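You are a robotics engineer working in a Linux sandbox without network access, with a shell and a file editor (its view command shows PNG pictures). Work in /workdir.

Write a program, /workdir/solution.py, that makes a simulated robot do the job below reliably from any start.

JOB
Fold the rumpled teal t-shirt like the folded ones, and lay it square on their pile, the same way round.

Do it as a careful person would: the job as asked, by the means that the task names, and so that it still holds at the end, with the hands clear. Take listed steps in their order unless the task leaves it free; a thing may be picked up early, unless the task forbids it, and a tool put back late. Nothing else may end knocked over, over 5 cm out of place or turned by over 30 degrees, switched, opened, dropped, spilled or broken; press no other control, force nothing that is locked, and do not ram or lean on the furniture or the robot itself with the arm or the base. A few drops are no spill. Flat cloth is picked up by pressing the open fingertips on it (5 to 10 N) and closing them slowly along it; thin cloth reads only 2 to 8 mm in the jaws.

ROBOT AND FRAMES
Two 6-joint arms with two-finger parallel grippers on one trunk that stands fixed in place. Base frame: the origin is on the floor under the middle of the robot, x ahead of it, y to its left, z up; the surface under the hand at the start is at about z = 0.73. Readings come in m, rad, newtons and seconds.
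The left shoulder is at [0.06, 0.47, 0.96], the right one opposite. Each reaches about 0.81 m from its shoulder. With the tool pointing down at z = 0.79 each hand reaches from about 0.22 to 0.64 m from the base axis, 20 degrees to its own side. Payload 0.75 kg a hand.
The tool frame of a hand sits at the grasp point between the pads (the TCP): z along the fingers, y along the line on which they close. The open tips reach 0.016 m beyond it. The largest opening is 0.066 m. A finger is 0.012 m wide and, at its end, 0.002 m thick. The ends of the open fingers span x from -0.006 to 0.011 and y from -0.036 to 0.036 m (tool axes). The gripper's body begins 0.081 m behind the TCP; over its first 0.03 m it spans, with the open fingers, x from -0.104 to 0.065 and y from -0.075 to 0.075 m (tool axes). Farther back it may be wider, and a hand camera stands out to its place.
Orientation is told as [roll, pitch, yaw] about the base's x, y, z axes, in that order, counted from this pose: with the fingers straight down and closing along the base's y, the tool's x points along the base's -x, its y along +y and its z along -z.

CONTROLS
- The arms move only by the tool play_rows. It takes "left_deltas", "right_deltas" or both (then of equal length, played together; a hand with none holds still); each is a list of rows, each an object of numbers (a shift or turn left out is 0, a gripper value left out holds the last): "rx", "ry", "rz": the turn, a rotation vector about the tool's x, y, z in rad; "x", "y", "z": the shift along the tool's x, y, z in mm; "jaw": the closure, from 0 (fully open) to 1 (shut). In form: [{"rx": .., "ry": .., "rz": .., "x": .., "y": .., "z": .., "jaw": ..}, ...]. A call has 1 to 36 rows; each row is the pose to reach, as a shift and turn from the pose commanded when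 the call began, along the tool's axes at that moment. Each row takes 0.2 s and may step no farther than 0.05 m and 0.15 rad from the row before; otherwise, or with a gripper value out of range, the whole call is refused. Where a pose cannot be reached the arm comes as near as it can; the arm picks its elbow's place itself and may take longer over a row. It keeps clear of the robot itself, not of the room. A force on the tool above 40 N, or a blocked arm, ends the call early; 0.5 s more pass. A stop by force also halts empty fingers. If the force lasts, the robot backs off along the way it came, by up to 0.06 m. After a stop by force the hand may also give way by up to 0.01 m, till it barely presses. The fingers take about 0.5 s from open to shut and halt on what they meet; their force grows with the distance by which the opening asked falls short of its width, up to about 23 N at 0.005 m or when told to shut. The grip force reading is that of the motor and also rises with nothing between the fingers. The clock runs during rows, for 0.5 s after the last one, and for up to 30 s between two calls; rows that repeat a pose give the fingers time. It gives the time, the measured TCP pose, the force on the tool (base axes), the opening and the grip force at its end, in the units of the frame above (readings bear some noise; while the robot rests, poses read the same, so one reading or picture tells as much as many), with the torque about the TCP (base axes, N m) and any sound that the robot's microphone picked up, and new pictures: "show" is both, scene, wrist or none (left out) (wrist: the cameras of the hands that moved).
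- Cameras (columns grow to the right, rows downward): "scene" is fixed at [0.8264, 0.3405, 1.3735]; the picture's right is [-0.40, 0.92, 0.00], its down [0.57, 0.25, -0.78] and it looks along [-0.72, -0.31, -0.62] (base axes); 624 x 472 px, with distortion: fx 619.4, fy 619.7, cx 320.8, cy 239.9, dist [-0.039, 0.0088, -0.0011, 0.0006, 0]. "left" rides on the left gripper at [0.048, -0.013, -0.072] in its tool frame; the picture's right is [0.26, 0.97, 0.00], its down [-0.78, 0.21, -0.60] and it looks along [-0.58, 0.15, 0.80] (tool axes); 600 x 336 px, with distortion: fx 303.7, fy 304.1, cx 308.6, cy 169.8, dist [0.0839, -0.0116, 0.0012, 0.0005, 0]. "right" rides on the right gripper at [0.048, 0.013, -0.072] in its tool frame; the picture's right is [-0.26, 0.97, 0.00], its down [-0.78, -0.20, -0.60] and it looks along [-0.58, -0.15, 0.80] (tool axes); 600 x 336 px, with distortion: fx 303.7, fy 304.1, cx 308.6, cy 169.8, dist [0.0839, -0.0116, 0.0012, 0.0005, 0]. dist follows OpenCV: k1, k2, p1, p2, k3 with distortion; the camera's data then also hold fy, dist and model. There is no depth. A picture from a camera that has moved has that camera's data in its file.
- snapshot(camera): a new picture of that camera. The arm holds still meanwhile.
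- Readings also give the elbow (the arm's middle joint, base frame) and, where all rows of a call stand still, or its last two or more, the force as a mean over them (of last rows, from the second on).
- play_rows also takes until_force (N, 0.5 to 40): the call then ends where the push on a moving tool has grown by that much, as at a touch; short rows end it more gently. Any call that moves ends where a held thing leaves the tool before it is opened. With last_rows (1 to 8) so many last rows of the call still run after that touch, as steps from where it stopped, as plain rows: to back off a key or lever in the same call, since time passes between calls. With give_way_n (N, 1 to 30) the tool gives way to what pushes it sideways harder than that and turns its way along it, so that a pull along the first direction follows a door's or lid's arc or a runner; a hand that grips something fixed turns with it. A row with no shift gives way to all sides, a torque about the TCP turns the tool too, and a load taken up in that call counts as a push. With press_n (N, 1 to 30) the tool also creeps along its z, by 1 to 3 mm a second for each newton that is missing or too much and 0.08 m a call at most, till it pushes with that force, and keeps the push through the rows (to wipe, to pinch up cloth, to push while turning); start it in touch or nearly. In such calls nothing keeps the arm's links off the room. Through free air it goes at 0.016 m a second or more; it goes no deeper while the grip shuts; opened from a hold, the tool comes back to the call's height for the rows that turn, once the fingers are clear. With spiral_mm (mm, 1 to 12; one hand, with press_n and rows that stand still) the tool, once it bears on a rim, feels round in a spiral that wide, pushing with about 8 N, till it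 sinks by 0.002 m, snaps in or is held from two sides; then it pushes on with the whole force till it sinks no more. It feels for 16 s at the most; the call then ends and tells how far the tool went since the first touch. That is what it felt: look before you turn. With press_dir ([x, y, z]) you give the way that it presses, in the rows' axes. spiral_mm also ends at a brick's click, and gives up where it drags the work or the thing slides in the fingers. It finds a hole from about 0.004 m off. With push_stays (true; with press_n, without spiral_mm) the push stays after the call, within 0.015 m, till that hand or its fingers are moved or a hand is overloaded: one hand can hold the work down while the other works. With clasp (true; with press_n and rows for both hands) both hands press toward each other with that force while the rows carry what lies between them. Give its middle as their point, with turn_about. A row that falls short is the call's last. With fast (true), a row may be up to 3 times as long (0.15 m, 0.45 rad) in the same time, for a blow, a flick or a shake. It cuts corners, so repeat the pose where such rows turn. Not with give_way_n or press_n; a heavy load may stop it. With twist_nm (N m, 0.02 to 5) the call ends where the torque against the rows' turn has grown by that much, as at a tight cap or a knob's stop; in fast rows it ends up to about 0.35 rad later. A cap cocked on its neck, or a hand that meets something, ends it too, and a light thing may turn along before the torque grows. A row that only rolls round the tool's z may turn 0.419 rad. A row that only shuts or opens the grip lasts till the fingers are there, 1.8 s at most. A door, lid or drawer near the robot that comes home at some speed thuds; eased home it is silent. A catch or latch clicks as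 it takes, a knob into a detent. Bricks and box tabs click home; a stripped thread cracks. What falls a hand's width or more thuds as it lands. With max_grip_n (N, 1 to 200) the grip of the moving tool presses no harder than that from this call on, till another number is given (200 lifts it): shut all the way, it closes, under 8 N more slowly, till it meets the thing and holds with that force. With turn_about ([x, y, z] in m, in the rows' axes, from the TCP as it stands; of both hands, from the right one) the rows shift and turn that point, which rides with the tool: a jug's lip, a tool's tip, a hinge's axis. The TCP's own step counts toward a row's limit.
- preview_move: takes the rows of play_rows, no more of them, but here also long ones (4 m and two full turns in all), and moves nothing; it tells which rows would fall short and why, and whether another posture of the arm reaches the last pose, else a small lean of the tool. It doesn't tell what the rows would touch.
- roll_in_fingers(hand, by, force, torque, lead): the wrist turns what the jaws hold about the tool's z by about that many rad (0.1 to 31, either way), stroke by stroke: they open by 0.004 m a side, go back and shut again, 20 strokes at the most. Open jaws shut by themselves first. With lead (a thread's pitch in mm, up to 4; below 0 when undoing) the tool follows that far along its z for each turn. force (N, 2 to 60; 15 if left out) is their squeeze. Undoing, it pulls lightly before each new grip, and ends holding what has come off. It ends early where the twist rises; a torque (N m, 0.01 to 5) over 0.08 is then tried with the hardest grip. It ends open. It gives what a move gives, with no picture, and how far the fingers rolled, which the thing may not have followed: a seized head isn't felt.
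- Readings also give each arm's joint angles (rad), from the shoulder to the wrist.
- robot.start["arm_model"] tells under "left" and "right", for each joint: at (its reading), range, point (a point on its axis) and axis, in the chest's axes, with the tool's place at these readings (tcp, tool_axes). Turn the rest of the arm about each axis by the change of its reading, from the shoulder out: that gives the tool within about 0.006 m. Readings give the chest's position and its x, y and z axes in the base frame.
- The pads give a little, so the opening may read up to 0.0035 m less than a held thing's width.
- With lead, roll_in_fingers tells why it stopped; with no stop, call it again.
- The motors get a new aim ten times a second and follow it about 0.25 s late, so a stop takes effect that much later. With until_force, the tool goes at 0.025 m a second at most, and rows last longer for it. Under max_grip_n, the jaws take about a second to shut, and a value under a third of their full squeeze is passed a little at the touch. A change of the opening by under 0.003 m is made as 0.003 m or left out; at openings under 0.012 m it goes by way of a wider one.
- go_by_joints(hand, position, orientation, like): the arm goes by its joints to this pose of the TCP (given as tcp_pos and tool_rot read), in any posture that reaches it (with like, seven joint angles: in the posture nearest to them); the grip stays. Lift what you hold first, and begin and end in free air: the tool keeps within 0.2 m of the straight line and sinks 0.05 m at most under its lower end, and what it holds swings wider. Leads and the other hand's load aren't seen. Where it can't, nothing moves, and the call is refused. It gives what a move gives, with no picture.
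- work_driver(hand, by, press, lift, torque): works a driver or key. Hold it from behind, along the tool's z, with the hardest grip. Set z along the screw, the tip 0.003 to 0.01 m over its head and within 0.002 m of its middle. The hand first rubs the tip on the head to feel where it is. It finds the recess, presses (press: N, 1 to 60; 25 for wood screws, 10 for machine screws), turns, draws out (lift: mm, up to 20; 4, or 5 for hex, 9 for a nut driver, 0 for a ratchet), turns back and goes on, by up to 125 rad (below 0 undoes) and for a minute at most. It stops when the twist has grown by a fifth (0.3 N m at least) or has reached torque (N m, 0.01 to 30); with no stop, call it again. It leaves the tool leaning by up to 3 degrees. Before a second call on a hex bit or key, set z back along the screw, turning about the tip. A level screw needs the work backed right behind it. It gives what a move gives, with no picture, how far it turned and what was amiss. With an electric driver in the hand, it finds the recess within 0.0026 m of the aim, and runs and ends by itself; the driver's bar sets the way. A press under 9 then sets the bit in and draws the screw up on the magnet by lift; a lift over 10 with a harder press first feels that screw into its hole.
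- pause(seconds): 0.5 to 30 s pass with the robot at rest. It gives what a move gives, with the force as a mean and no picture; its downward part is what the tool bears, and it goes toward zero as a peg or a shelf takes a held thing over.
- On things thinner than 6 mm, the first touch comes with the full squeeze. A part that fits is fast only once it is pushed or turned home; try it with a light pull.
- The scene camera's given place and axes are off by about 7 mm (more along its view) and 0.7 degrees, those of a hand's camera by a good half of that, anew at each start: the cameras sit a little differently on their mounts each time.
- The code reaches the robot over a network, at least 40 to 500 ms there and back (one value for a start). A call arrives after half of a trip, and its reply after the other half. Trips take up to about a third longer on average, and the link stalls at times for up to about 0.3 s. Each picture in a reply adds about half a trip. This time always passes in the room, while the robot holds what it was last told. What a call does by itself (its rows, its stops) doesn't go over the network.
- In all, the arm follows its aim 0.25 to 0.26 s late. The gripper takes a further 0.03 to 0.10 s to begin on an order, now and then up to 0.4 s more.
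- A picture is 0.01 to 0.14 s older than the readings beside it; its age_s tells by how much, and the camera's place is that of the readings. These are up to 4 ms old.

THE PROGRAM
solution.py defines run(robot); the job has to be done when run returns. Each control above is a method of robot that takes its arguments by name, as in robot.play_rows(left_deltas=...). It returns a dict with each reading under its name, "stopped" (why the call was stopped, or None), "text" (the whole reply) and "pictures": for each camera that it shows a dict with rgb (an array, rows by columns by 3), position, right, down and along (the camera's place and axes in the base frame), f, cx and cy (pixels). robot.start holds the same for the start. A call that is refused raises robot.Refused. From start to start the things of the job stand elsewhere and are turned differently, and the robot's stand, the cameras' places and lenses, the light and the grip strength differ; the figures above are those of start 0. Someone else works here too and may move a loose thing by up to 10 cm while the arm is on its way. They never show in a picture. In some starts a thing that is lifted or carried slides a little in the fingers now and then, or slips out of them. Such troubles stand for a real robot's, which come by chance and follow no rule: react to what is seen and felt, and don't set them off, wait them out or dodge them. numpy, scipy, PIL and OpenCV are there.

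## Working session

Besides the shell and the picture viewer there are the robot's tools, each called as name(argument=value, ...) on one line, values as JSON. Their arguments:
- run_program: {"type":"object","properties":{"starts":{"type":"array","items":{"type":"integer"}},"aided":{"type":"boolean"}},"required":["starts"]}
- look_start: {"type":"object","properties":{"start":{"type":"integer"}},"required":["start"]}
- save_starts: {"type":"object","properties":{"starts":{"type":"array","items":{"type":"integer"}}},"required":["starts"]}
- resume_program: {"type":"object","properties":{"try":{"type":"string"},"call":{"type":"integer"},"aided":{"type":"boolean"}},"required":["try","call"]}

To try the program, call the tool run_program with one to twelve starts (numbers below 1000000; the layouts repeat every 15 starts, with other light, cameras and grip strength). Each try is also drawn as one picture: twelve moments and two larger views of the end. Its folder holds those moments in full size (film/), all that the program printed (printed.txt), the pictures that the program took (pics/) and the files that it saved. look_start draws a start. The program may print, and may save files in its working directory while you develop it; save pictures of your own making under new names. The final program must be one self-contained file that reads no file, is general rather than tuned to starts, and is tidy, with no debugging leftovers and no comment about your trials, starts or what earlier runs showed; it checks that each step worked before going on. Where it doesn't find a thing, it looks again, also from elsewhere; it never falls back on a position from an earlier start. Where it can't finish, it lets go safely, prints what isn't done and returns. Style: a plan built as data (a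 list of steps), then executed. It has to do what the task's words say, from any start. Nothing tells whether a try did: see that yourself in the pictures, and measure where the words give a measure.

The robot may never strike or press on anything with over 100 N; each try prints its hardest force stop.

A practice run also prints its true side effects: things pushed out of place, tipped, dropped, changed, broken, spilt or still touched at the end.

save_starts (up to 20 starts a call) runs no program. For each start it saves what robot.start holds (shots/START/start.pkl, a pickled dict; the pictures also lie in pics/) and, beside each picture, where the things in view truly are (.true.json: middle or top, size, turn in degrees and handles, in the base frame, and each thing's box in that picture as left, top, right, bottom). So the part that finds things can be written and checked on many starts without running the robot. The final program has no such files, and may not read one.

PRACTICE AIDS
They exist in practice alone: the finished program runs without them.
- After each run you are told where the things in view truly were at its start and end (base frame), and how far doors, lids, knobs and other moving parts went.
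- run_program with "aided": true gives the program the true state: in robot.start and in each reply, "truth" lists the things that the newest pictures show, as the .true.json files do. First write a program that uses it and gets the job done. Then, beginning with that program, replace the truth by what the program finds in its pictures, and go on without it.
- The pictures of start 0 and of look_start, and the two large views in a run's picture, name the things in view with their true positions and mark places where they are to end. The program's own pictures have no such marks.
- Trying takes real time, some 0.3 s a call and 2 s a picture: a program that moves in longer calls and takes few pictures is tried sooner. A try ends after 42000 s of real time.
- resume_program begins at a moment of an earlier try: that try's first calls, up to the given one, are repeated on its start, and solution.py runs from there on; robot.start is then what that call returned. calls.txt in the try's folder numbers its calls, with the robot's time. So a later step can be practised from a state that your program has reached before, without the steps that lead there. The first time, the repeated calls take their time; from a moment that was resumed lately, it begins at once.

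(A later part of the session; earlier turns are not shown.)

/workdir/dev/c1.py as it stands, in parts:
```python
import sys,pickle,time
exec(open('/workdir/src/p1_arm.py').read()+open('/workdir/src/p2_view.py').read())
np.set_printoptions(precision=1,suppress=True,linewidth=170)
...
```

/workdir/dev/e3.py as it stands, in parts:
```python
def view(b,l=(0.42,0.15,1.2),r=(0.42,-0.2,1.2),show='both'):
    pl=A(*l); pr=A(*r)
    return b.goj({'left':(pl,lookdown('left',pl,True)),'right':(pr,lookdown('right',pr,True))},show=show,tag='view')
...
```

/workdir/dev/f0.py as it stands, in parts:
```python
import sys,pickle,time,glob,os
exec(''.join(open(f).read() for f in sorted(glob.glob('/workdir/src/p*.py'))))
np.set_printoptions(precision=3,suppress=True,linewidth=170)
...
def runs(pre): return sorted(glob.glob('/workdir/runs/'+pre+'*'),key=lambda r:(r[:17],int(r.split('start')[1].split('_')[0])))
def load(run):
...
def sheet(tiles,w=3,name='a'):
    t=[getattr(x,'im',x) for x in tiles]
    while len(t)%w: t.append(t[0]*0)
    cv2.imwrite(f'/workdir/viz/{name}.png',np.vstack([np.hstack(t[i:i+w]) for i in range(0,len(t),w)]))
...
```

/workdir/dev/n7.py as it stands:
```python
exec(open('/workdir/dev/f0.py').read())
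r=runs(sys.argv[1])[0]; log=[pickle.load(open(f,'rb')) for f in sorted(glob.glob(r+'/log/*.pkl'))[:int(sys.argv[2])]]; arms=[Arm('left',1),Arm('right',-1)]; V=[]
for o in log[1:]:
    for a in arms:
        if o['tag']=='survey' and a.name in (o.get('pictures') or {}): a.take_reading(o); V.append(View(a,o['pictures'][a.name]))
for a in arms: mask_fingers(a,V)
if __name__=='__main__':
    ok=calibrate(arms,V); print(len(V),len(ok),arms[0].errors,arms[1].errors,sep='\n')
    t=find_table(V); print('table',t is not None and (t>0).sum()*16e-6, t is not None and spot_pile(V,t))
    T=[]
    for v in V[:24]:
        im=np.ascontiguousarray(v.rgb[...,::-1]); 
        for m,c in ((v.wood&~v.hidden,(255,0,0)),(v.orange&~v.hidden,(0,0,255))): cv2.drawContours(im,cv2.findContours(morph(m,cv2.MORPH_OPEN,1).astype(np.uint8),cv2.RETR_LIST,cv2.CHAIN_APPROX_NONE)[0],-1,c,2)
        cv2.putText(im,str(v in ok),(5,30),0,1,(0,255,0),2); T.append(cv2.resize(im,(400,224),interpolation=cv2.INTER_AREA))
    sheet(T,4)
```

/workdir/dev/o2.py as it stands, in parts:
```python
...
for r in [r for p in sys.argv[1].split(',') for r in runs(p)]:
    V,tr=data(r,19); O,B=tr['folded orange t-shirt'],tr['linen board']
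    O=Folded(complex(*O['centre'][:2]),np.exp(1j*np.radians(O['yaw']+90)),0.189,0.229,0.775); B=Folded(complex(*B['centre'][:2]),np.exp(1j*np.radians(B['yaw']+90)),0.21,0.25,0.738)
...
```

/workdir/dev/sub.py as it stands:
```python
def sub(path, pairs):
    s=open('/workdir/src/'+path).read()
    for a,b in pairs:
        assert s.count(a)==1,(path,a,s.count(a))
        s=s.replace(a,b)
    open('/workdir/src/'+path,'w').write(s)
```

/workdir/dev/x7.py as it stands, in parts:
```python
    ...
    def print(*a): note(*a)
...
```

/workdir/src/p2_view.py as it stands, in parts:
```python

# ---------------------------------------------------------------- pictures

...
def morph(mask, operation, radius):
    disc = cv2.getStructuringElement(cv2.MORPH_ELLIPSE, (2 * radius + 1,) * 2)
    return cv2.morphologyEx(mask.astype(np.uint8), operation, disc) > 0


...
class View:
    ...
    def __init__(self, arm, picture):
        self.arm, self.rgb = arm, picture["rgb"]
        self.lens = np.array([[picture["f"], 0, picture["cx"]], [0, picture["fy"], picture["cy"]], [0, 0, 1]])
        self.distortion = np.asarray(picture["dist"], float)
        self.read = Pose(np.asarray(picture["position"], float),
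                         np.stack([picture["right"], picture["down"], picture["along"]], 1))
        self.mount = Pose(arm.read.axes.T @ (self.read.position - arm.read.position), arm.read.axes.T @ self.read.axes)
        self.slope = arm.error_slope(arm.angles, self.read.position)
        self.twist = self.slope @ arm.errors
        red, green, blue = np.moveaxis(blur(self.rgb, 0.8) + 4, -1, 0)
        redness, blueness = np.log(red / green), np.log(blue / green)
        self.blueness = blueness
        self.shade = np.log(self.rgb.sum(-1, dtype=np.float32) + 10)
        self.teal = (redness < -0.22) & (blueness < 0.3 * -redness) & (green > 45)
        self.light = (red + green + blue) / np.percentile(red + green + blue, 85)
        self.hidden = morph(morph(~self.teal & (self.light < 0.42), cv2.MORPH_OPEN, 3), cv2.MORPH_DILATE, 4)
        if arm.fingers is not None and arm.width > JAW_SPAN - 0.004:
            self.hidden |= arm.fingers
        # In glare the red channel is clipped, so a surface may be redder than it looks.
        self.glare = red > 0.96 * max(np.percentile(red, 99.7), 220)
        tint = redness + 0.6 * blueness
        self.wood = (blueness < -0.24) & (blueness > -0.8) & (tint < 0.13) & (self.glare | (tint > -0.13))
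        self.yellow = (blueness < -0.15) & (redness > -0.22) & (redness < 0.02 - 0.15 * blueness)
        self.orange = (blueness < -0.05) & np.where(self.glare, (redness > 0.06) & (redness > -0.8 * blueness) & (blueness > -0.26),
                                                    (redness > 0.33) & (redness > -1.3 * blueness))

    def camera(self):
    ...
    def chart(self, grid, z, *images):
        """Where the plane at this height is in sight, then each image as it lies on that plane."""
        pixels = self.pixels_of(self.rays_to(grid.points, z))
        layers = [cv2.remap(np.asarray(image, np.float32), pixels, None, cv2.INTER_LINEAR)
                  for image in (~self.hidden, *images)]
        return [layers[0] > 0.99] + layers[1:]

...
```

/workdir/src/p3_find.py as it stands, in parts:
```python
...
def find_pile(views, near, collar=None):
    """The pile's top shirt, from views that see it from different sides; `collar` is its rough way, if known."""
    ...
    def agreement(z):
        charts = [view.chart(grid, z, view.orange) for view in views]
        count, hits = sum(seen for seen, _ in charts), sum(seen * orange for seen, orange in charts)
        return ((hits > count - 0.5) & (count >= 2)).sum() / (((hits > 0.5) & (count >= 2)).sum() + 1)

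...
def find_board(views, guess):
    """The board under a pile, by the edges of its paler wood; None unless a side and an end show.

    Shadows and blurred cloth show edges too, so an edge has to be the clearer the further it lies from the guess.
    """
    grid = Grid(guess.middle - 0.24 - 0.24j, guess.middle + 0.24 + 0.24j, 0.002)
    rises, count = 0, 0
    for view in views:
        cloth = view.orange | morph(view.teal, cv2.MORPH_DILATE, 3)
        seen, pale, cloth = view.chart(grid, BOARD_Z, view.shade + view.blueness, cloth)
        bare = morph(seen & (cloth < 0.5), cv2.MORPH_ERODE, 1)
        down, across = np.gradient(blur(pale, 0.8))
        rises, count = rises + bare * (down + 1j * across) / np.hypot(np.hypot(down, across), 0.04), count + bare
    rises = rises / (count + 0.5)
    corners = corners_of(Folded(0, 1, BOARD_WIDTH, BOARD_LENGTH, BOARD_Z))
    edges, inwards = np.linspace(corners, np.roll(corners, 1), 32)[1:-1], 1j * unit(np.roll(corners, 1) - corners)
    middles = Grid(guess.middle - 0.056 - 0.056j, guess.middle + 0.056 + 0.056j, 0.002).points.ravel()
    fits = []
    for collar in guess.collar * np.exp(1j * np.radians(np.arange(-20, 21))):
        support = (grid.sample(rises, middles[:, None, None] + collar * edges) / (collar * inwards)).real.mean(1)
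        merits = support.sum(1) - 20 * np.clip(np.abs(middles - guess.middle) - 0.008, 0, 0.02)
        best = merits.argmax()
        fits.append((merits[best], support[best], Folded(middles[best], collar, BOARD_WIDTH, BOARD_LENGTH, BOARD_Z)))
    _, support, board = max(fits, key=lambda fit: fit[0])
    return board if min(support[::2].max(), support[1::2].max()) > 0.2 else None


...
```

View /workdir/viz/a.png

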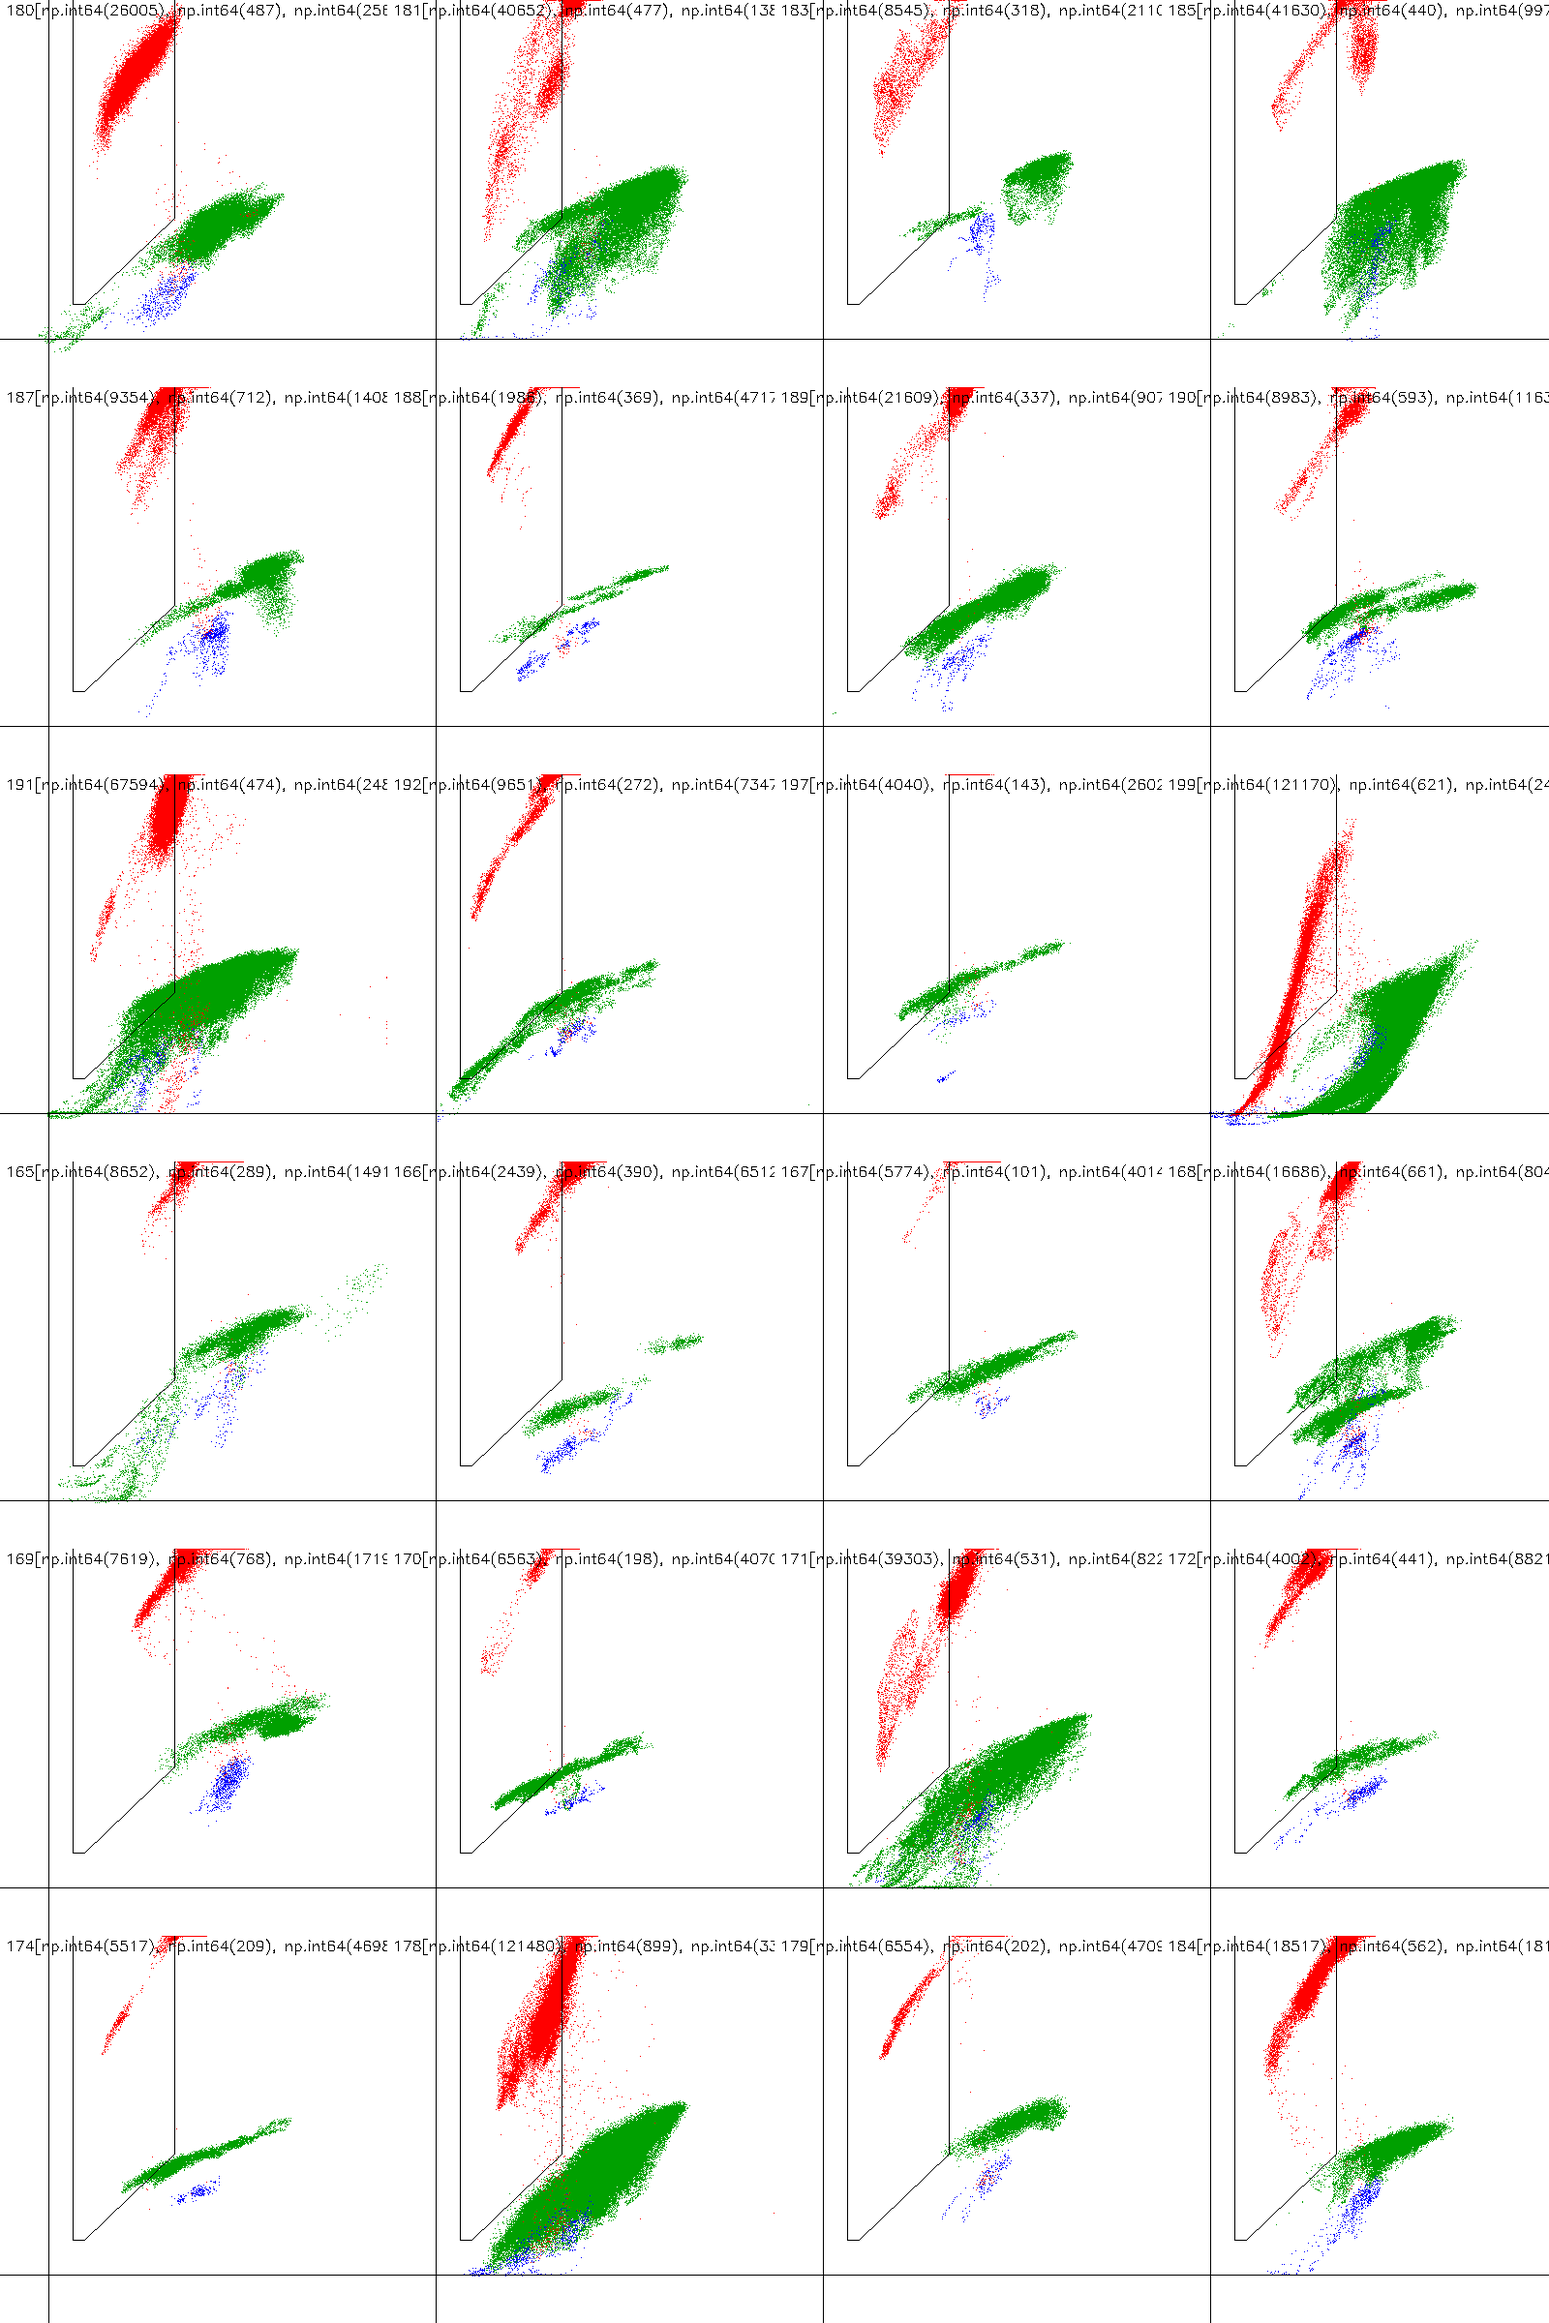

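```bash
cd /workdir; cat > /tmp/ed.py <<'EOF'
exec(open('/workdir/dev/sub.py').read())
sub('p2_view.py',[("""        self.orange = (blueness < -0.05) & np.where(self.glare, (redness > 0.06) & (redness > -0.8 * blueness) & (blueness > -0.26),
                                                    (redness > 0.33) & (redness > -1.3 * blueness))
""","""        # Bleached orange looks like a sheen on wood; it counts for less, so that it takes all views to bear it out.
        bleached = self.glare & (redness > np.maximum(0.02, -2.2 * blueness - 0.25))
        self.orange = (blueness < -0.05) * np.maximum(redness > np.maximum(0.33, -1.3 * blueness), 0.66 * bleached)
""")])
sub('p3_find.py',[("charts = [view.chart(grid, z, view.orange) for view in views]","charts = [view.chart(grid, z, view.orange > 0) for view in views]"),
("cloth = view.orange | morph(","cloth = (view.orange > 0) | morph(")])
EOF
python /tmp/ed.py; sed -i 's/v.orange&~v.hidden/(v.orange>0)\&~v.hidden/' dev/n7.py
cat > dev/o3.py <<'EOF'
# find_pile / find_board on the logged close views, against the truth; G = extra gain
exec(open('/workdir/dev/f0.py').read().replace('/workdir/src/','/workdir/'+__import__('os').environ.get('S','src')+'/'))
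G=float(os.environ.get('G',1))
for r in [r for p in sys.argv[1].split(',') for r in runs(p)]:
    log,arms,views=load(r); groups=[]
    for i,o in enumerate(log):
        if o.get('tag')=='pile' and o.get('pictures'):
            if groups and all(log[k].get('tag')=='pile' for k in range(groups[-1][-1],i)): groups[-1].append(i)
            else: groups.append([i])
        if o.get('tag')=='stack': break
    out=[]
    for idx in groups[:1]+groups[-1:]:
        if G!=1:
            for i in idx[:3]:
                for p in log[i]['pictures'].values():
                    if not p.get('done'): p['rgb']=np.clip(p['rgb']*G,0,255).astype(np.uint8); p['done']=1
        V=views(*idx[:3]); tr={x['name']:x for o in log[:idx[-1]+1] for x in o.get('truth',[])}; O,B=tr['folded orange t-shirt'],tr['linen board']
        m=complex(*O['centre'][:2]); c=np.exp(1j*np.radians(O['yaw']+90)); P=find_pile(V,m+0.01)
        if not P: out.append('NONE'.ljust(58)); continue
        b=find_board(V,P._replace(width=0.21,length=0.25))
        out.append(f'{(P.middle-m)/c*1000:7.0f} {np.degrees(np.angle(P.collar/c)):4.0f} {P.width*1000:.0f}x{P.length*1000:.0f} top {P.top:.3f} B '+(f'{(b.middle-complex(*B["centre"][:2]))/c*1000:7.0f}' if b else '   none')+' '*8)
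    print(r[-3:],*out,flush=True)
EOF
(S=src_s11 python dev/o3.py 041,040 > /tmp/a.txt 2>&1 &  python dev/o3.py 041,040 > /tmp/b.txt 2>&1; wait); paste -d'\n' /tmp/a.txt /tmp/b.txt
```

```text
180   -9+3j   -0 173x216 top 0.783 B   -4+4j           -4+4j    0 173x215 top 0.783 B   -0+4j        
180   -9+3j   -0 173x216 top 0.783 B   -4+4j           -4+4j    0 173x215 top 0.783 B   -0+4j        
181    0+1j    0 174x216 top 0.781 B    3+0j           -1+4j   -0 180x219 top 0.779 B   -2+2j        
181    0+1j    0 174x216 top 0.781 B    3+0j           -1+4j   -0 180x219 top 0.779 B   -2+2j        
183   -3-4j    0 175x218 top 0.781 B   -2-3j            1-3j    0 177x217 top 0.781 B    3-2j        
183   -3-4j    0 175x218 top 0.781 B   -2-3j            1-3j    0 177x217 top 0.781 B    3-2j        
185    5+2j    0 173x216 top 0.783 B    8+4j            1+7j    0 178x217 top 0.781 B    4+7j        
185    5+2j    0 173x216 top 0.783 B    8+4j            1+7j    0 178x217 top 0.781 B    4+7j        
187   -6-0j    0 174x216 top 0.783 B   -2+0j           -4-0j    0 178x215 top 0.781 B   -1-2j        
187   -6-0j    0 174x216 top 0.783 B   -2+0j           -4-0j    0 178x215 top 0.781 B   -1-2j        
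188    0-0j    0 177x216 top 0.783 B    3+1j           -1+3j    1 179x218 top 0.781 B    1+2j        
188    0-0j    0 177x216 top 0.783 B    3+1j           -1+2j    1 179x218 top 0.781 B    1+2j        
189    5+3j    2 173x215 top 0.783 B    6+5j           -3+8j   -0 179x218 top 0.779 B   -1+6j        
189    5+3j    2 173x215 top 0.783 B    6+5j           -3+8j   -0 179x218 top 0.779 B   -1+6j        
190   -4-2j    0 174x214 top 0.783 B   -1-2j           -2+0j   -0 179x217 top 0.779 B   -0-1j        
190   -4-2j    0 174x214 top 0.783 B   -1-2j           -2+0j   -0 179x217 top 0.779 B   -0-1j        
191   -3-2j   -1 176x218 top 0.781 B   -3-4j           -2-1j    1 176x218 top 0.779 B   -0-3j        
191   -4-3j    0 175x216 top 0.783 B   -2-3j           -2-2j    1 177x218 top 0.779 B   -1-3j        
192   -4-2j    0 175x216 top 0.781 B   -1-1j           -1+0j    1 179x217 top 0.781 B   -0-2j        
192   -4-2j    0 175x216 top 0.781 B   -1-1j           -1+0j    1 179x217 top 0.781 B   -0-2j        
197   -0+4j    2 176x217 top 0.779 B    1+5j           -7+3j    1 177x218 top 0.781 B   -6+4j        
197   -0+4j    2 176x217 top 0.779 B    1+5j           -7+3j    1 177x218 top 0.781 B   -6+4j        
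199
199
165   -7+3j   -0 174x214 top 0.783 B   -4+4j            0+3j    0 175x218 top 0.779 B   -0+5j        
165   -7+3j   -0 174x214 top 0.783 B   -4+4j            0+3j    0 175x218 top 0.779 B   -0+5j        
166   -0+2j    0 176x216 top 0.781 B    3+1j           -1+3j    1 178x217 top 0.781 B   -1+2j        
166   -0+2j    0 176x216 top 0.781 B    3+1j           -1+3j    1 178x217 top 0.781 B   -1+2j        
167    0+3j    2 175x218 top 0.781 B    4+4j           -5+2j    1 176x217 top 0.781 B   -4+2j        
167    0+3j    2 175x218 top 0.781 B    4+4j           -5+2j    1 176x217 top 0.781 B   -4+2j        
168   -2-4j    0 173x215 top 0.781 B    1-3j            2+3j   -1 179x219 top 0.779 B    2+1j        
168   -2-4j    0 173x215 top 0.781 B    1-3j            2+3j   -1 179x219 top 0.779 B    2+1j        
169   -2-1j    0 174x212 top 0.787 B    5-1j           -1+2j    1 177x218 top 0.781 B    0+2j        
169   -2-1j    0 174x212 top 0.787 B    5-1j           -1+2j    1 177x218 top 0.781 B    0+2j        
170    5+1j    1 174x215 top 0.783 B    6+2j           -1+8j   -0 177x219 top 0.779 B    1+8j        
170    5+1j    1 174x215 top 0.783 B    6+2j           -1+8j   -0 177x219 top 0.779 B    1+8j        
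171   -9-4j    0 173x213 top 0.781 B   -6-4j           -1-6j   -0 176x216 top 0.779 B   -0-6j        
171   -9-4j    0 173x214 top 0.781 B   -6-4j           -1-6j   -0 176x216 top 0.779 B   -0-6j        
172   -6+1j    0 175x217 top 0.781 B   -4+3j           -1+0j    0 175x219 top 0.781 B    1+2j        
172   -6+1j    0 175x217 top 0.781 B   -4+3j           -1+0j    0 175x219 top 0.781 B    1+2j        
174    4+0j    1 174x216 top 0.781 B    5+3j           -1+3j    0 176x215 top 0.783 B   -1+2j        
174    4+0j    1 174x216 top 0.781 B    5+3j           -1+3j    0 176x215 top 0.783 B   -1+2j        
178   -0+4j    0 173x216 top 0.781 B    3+6j           -4+7j    1 178x216 top 0.779 B   -2+6j        
178   -1+3j    1 173x215 top 0.783 B    4+5j           -4+7j    2 178x217 top 0.779 B   -3+6j        
179   -7-4j    0 176x217 top 0.779 B   -4-4j           -1-5j   -0 176x217 top 0.781 B    1-4j        
179   -7-4j    0 176x217 top 0.779 B   -4-4j           -1-5j   -0 176x217 top 0.781 B    1-4j        
184    0+1j    1 175x212 top 0.785 B    4+1j           -3+2j    1 176x216 top 0.781 B    0+2j        
184    0+1j    1 175x212 top 0.785 B    4+1j           -3+2j    1 176x216 top 0.781 B    0+2j        
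```

```bash
cd /workdir; (G=1.5 S=src_s11 python dev/o3.py 041 > /tmp/a.txt 2>&1 &  G=1.5 python dev/o3.py 041 > /tmp/b.txt 2>&1; wait); paste -d'\n' /tmp/a.txt /tmp/b.txt
```

```text
180 NONE                                                       NONE                                                      
180 NONE                                                       NONE                                                      
181 NONE                                                       NONE                                                      
181 NONE                                                       NONE                                                      
183   -4-4j    0 175x216 top 0.781 B   -1-3j            2-2j   -1 176x218 top 0.779 B    3-3j        
183   -3-4j    0 175x218 top 0.779 B   -2-3j            2-3j    0 176x218 top 0.781 B    4-2j        
185 NONE                                                       NONE                                                      
185 NONE                                                       NONE                                                      
187 NONE                                                       NONE                                                      
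187 NONE                                                       NONE                                                      
188    1-1j    0 173x216 top 0.779 B    2+0j           -0+3j   -1 178x218 top 0.779 B   -1+2j        
188    0-1j    0 176x215 top 0.783 B    1+0j           -1+3j    0 178x219 top 0.779 B   -0+3j        
189 NONE                                                       NONE                                                      
189 NONE                                                       NONE                                                      
190 NONE                                                       NONE                                                      
190 NONE                                                       NONE                                                      
191 NONE                                                       NONE                                                      
191 NONE                                                       NONE                                                      
192 NONE                                                       NONE                                                      
192 NONE                                                       NONE                                                      
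197   -1+4j    2 174x216 top 0.777 B    0+5j           -7+1j    1 172x216 top 0.779 B   -5+3j        
197   -1+4j    2 174x216 top 0.777 B    0+5j           -7+1j    1 172x216 top 0.779 B   -5+3j        
199
199
```

```bash
cd /workdir; (G=1.25 S=src_s11 python dev/o3.py 041 > /tmp/a.txt 2>&1 &  G=1.25 python dev/o3.py 041 > /tmp/b.txt 2>&1; wait); paste -d'\n' /tmp/a.txt /tmp/b.txt; cat > dev/o4.py <<'EOF'
exec(open('/workdir/dev/f0.py').read())
T=[]
for r,G in (('041_start180',1.25),('041_start180',1.5),('041_start191',1.25),('041_start187',1.5)):
    log,arms,views=load(runs(r)[0]); idx=[i for i,o in enumerate(log) if o.get('tag')=='pile' and o.get('pictures')][:3]
    for i in idx:
        for p in log[i]['pictures'].values(): p['rgb']=np.clip(p['rgb']*G,0,255).astype(np.uint8)
    for v in views(*idx):
        im=np.ascontiguousarray(v.rgb[...,::-1])
        for m,c in ((v.orange>0,(255,0,0)),(v.orange>0.9,(0,0,255))): cv2.drawContours(im,cv2.findContours(morph(m&~v.hidden,cv2.MORPH_OPEN,1).astype(np.uint8),cv2.RETR_LIST,cv2.CHAIN_APPROX_NONE)[0],-1,c,1)
        T.append(cv2.resize(im,(500,280),interpolation=cv2.INTER_AREA))
sheet(T,3)
EOF
python dev/o4.py
```

```text
180 NONE                                                         -3+4j    0 171x214 top 0.781 B   -1+6j        
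180   -9+2j   -0 170x215 top 0.781 B   -4+4j           -3+4j    0 172x214 top 0.783 B   -0+4j        
181    0+1j    0 174x216 top 0.781 B    3+0j           -0+5j   -1 178x219 top 0.779 B   -1+3j        
181    0+1j    1 174x217 top 0.781 B    3+0j           -0+5j   -1 178x219 top 0.779 B   -1+3j        
183   -3-4j    0 175x218 top 0.781 B   -2-3j            1-3j    0 177x217 top 0.781 B    3-2j        
183   -3-4j    0 175x218 top 0.781 B   -2-3j            1-3j    0 177x217 top 0.781 B    3-2j        
185    5-0j   -0 167x215 top 0.783 B    8+3j         NONE                                                      
185 NONE                                                       NONE                                                      
187   -6-0j    0 172x216 top 0.783 B   -2+0j           -4+0j   -1 177x216 top 0.779 B   -2-2j        
187   -6-0j    0 173x215 top 0.783 B   -3+0j           -4+0j   -1 177x216 top 0.779 B   -2-2j        
188    0+0j    0 177x216 top 0.783 B    3+1j           -1+3j    1 179x218 top 0.781 B    1+2j        
188    0+0j    0 177x216 top 0.783 B    3+1j           -1+3j   -1 179x220 top 0.781 B    1+2j        
189    5-1j    1 160x213 top 0.777 B    5+5j            2+4j   -3 162x211 top 0.779 B   -0+6j        
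189  -3-16j   -0 136x202 top 0.779 B    6+3j           -2+6j   -0 173x217 top 0.779 B   -0+6j        
190   -3-3j    0 174x215 top 0.781 B   -0-1j           -2-0j   -0 179x216 top 0.779 B   -0-2j        
190   -3-3j    0 174x215 top 0.781 B   -0-0j           -2-0j   -0 179x216 top 0.779 B   -1-2j        
191 NONE                                                       NONE                                                      
191 NONE                                                       NONE                                                      
192   -4-1j    0 174x216 top 0.781 B   -1+0j           -1+1j   -0 177x217 top 0.779 B    0-2j        
192   -4-1j    0 174x216 top 0.781 B   -1+0j           -1+0j   -0 178x216 top 0.781 B   -0-2j        
197   -1+3j    2 176x219 top 0.777 B    0+4j           -7+3j    1 177x218 top 0.781 B   -5+2j        
197   -1+3j    2 176x219 top 0.777 B    0+4j           -7+3j    1 177x219 top 0.781 B   -5+2j        
199
199
```

View /workdir/viz/a.png

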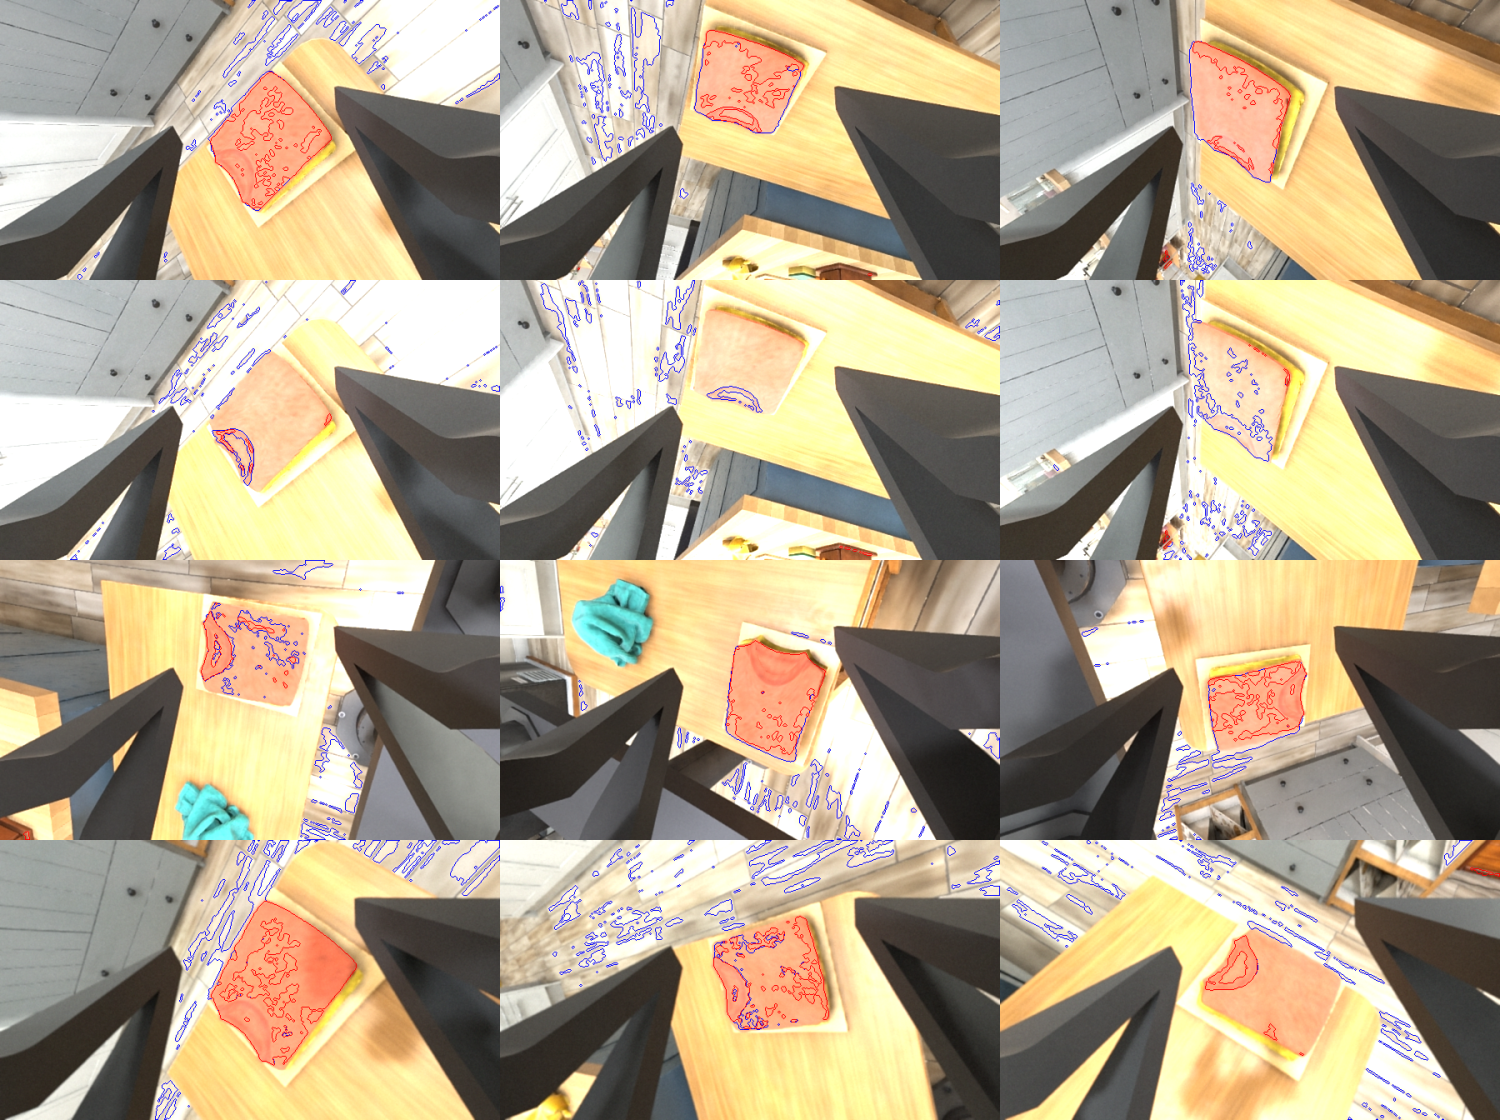

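```bash
cd /workdir; cat > /tmp/ed.py <<'EOF'
exec(open('/workdir/dev/sub.py').read())
sub('p2_view.py',[("""        bleached = self.glare & (redness > np.maximum(0.02, -2.2 * blueness - 0.25))
""","""        bleached = self.glare & (redness > 0.04) & (tint > np.median(np.r_[tint[self.wood & self.glare], np.zeros(2000)]) + 0.11)
""")])
EOF
python /tmp/ed.py; grep -n "bleached" src/p2_view.py; (G=1.25 python dev/o3.py 041 > /tmp/a.txt 2>&1 &  G=1.5 python dev/o3.py 041 > /tmp/b.txt 2>&1; wait); paste -d'\n' /tmp/a.txt /tmp/b.txt; (python dev/o3.py 041,040 > /tmp/a.txt & python dev/n7.py 041_start199 15; wait); cat /tmp/a.txt
```

```text
77:        bleached = self.glare & (redness > 0.04) & (tint > np.median(np.r_[tint[self.wood & self.glare], np.zeros(2000)]) + 0.11)
78:        self.orange = (blueness < -0.05) * np.maximum(redness > np.maximum(0.33, -1.3 * blueness), 0.66 * bleached)
180  -10+2j    0 174x215 top 0.783 B   -4+4j           -3+5j    0 174x215 top 0.785 B   -0+4j        
180   -9+3j    0 171x216 top 0.781 B   -4+4j           -3+4j    0 172x215 top 0.783 B   -0+3j        
181    0+2j    1 175x217 top 0.781 B    3+1j           -1+4j    0 178x218 top 0.781 B   -0+3j        
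181    0+1j    0 175x216 top 0.781 B    4+0j           -1+5j    0 177x217 top 0.779 B    1+3j        
183   -3-4j    0 175x218 top 0.781 B   -2-3j            1-3j    0 177x217 top 0.781 B    3-2j        
183   -4-4j    0 175x217 top 0.781 B   -1-3j            2-2j    0 177x218 top 0.781 B    3-3j        
185    5+2j    1 174x218 top 0.783 B    9+4j            2+7j   -1 176x219 top 0.781 B    2+7j        
185    4+1j    1 176x215 top 0.783 B    9+5j            5+7j    0 170x211 top 0.779 B    4+6j        
187   -6+0j    0 175x216 top 0.783 B   -2+1j           -4+0j   -1 178x217 top 0.781 B   -2-2j        
187   -5-2j    0 175x217 top 0.779 B   -2+0j           -5-1j    1 177x216 top 0.781 B   -1-1j        
188    0+0j    0 177x216 top 0.783 B    3+1j           -1+3j    0 179x219 top 0.781 B    1+2j        
188    0-0j    0 176x217 top 0.785 B    1+1j           -1+3j    1 179x218 top 0.781 B    1+2j        
189    5+3j    1 174x216 top 0.787 B    5+5j           -3+6j    0 179x217 top 0.781 B   -2+6j        
189    5+2j    1 175x218 top 0.779 B    5+4j           -2+7j   -0 178x216 top 0.779 B   -0+5j        
190   -4-2j    0 175x215 top 0.783 B   -1-2j           -3-1j   -0 179x216 top 0.783 B    1-1j        
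190   -3-2j   -0 176x216 top 0.783 B   -0-0j           -2-1j   -0 179x217 top 0.781 B   -1-2j        
191   -3-3j   -1 175x216 top 0.781 B   -3-3j           -1-1j    1 176x219 top 0.781 B    0-3j        
191    1+0j   -2 165x206 top 0.781 B   -3-2j         NONE                                                      
192   -5-1j    0 174x217 top 0.783 B   -2-0j           -1-0j    1 179x217 top 0.783 B    0-2j        
192   -4-1j    0 174x216 top 0.781 B   -3+0j            0-1j    1 178x217 top 0.781 B   -1-2j        
197   -1+4j    2 177x219 top 0.777 B    0+5j           -7+3j    1 177x219 top 0.781 B   -5+3j        
197   -1+4j    2 177x220 top 0.779 B   -0+5j           -7+4j    1 178x218 top 0.781 B   -5+3j        
199
199
28
28
[-0.006  0.009 -0.009  0.024 -0.008  0.003 -0.005  0.003  0.     0.001 -0.004 -0.009 -0.002  0.004 -0.006  0.001  0.   ]
[-0.019  0.007 -0.002  0.076  0.01   0.053  0.005 -0.003  0.005 -0.002 -0.006 -0.002 -0.002  0.003 -0.002 -0.002  0.002]
table 0.48403199999999996 (0.8156679657053787-0.3791738113795786j)
180   -9+3j   -0 173x216 top 0.783 B   -4+4j           -4+4j    0 173x215 top 0.783 B   -0+4j        
181    0+1j    0 174x216 top 0.781 B    3+0j           -1+4j   -0 180x219 top 0.779 B   -2+2j        
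183   -3-4j    0 175x218 top 0.781 B   -2-3j            1-3j    0 177x217 top 0.781 B    3-2j        
185    5+2j    0 173x216 top 0.783 B    8+4j            1+8j    0 178x217 top 0.781 B    4+7j        
187   -6-0j    0 174x216 top 0.783 B   -2+0j           -4-0j    0 178x215 top 0.781 B   -1-2j        
188    0-0j    0 177x216 top 0.783 B    3+1j           -1+3j    1 179x218 top 0.781 B    1+2j        
189    5+3j    2 173x215 top 0.783 B    6+5j           -3+7j   -0 180x216 top 0.781 B   -1+5j        
190   -4-2j    0 174x214 top 0.783 B   -1-2j           -2-0j   -0 179x217 top 0.779 B   -1-1j        
191   -4-3j    0 175x217 top 0.783 B   -2-3j           -2-2j    1 177x218 top 0.781 B   -1-3j        
192   -4-2j    0 175x216 top 0.781 B   -1-1j           -1+0j    1 179x217 top 0.781 B   -0-2j        
197   -0+4j    2 176x217 top 0.779 B    1+5j           -7+3j    1 177x218 top 0.781 B   -6+4j        
199
165   -7+3j   -0 174x215 top 0.783 B   -4+4j            0+3j    0 175x218 top 0.779 B   -0+5j        
166   -0+2j    0 176x216 top 0.781 B    3+1j           -1+3j    1 178x217 top 0.781 B   -1+2j        
167    0+3j    2 175x218 top 0.781 B    4+4j           -5+2j    1 176x217 top 0.781 B   -4+2j        
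168   -2-4j    0 173x215 top 0.781 B    1-3j            2+3j   -1 179x219 top 0.779 B    2+1j        
169   -2-1j    0 174x212 top 0.787 B    5-1j           -1+2j    1 177x218 top 0.781 B    0+2j        
170    5+1j    1 174x215 top 0.783 B    6+2j           -1+8j   -0 177x219 top 0.779 B    1+8j        
171   -9-4j    0 173x214 top 0.781 B   -6-4j           -1-6j   -1 176x216 top 0.781 B   -1-6j        
172   -6+1j    0 175x217 top 0.781 B   -4+3j           -1+0j    0 175x219 top 0.781 B    1+2j        
174    4+0j    1 174x216 top 0.781 B    5+3j           -1+3j    0 176x215 top 0.783 B   -1+2j        
178   -1+4j    1 173x216 top 0.783 B    4+6j           -3+7j   -0 179x217 top 0.781 B   -2+7j        
179   -7-4j    0 176x217 top 0.779 B   -4-4j           -1-5j   -0 176x217 top 0.781 B    1-4j        
184    0+1j    1 175x212 top 0.785 B    4+1j           -3+2j    1 176x216 top 0.781 B    0+2j        
```

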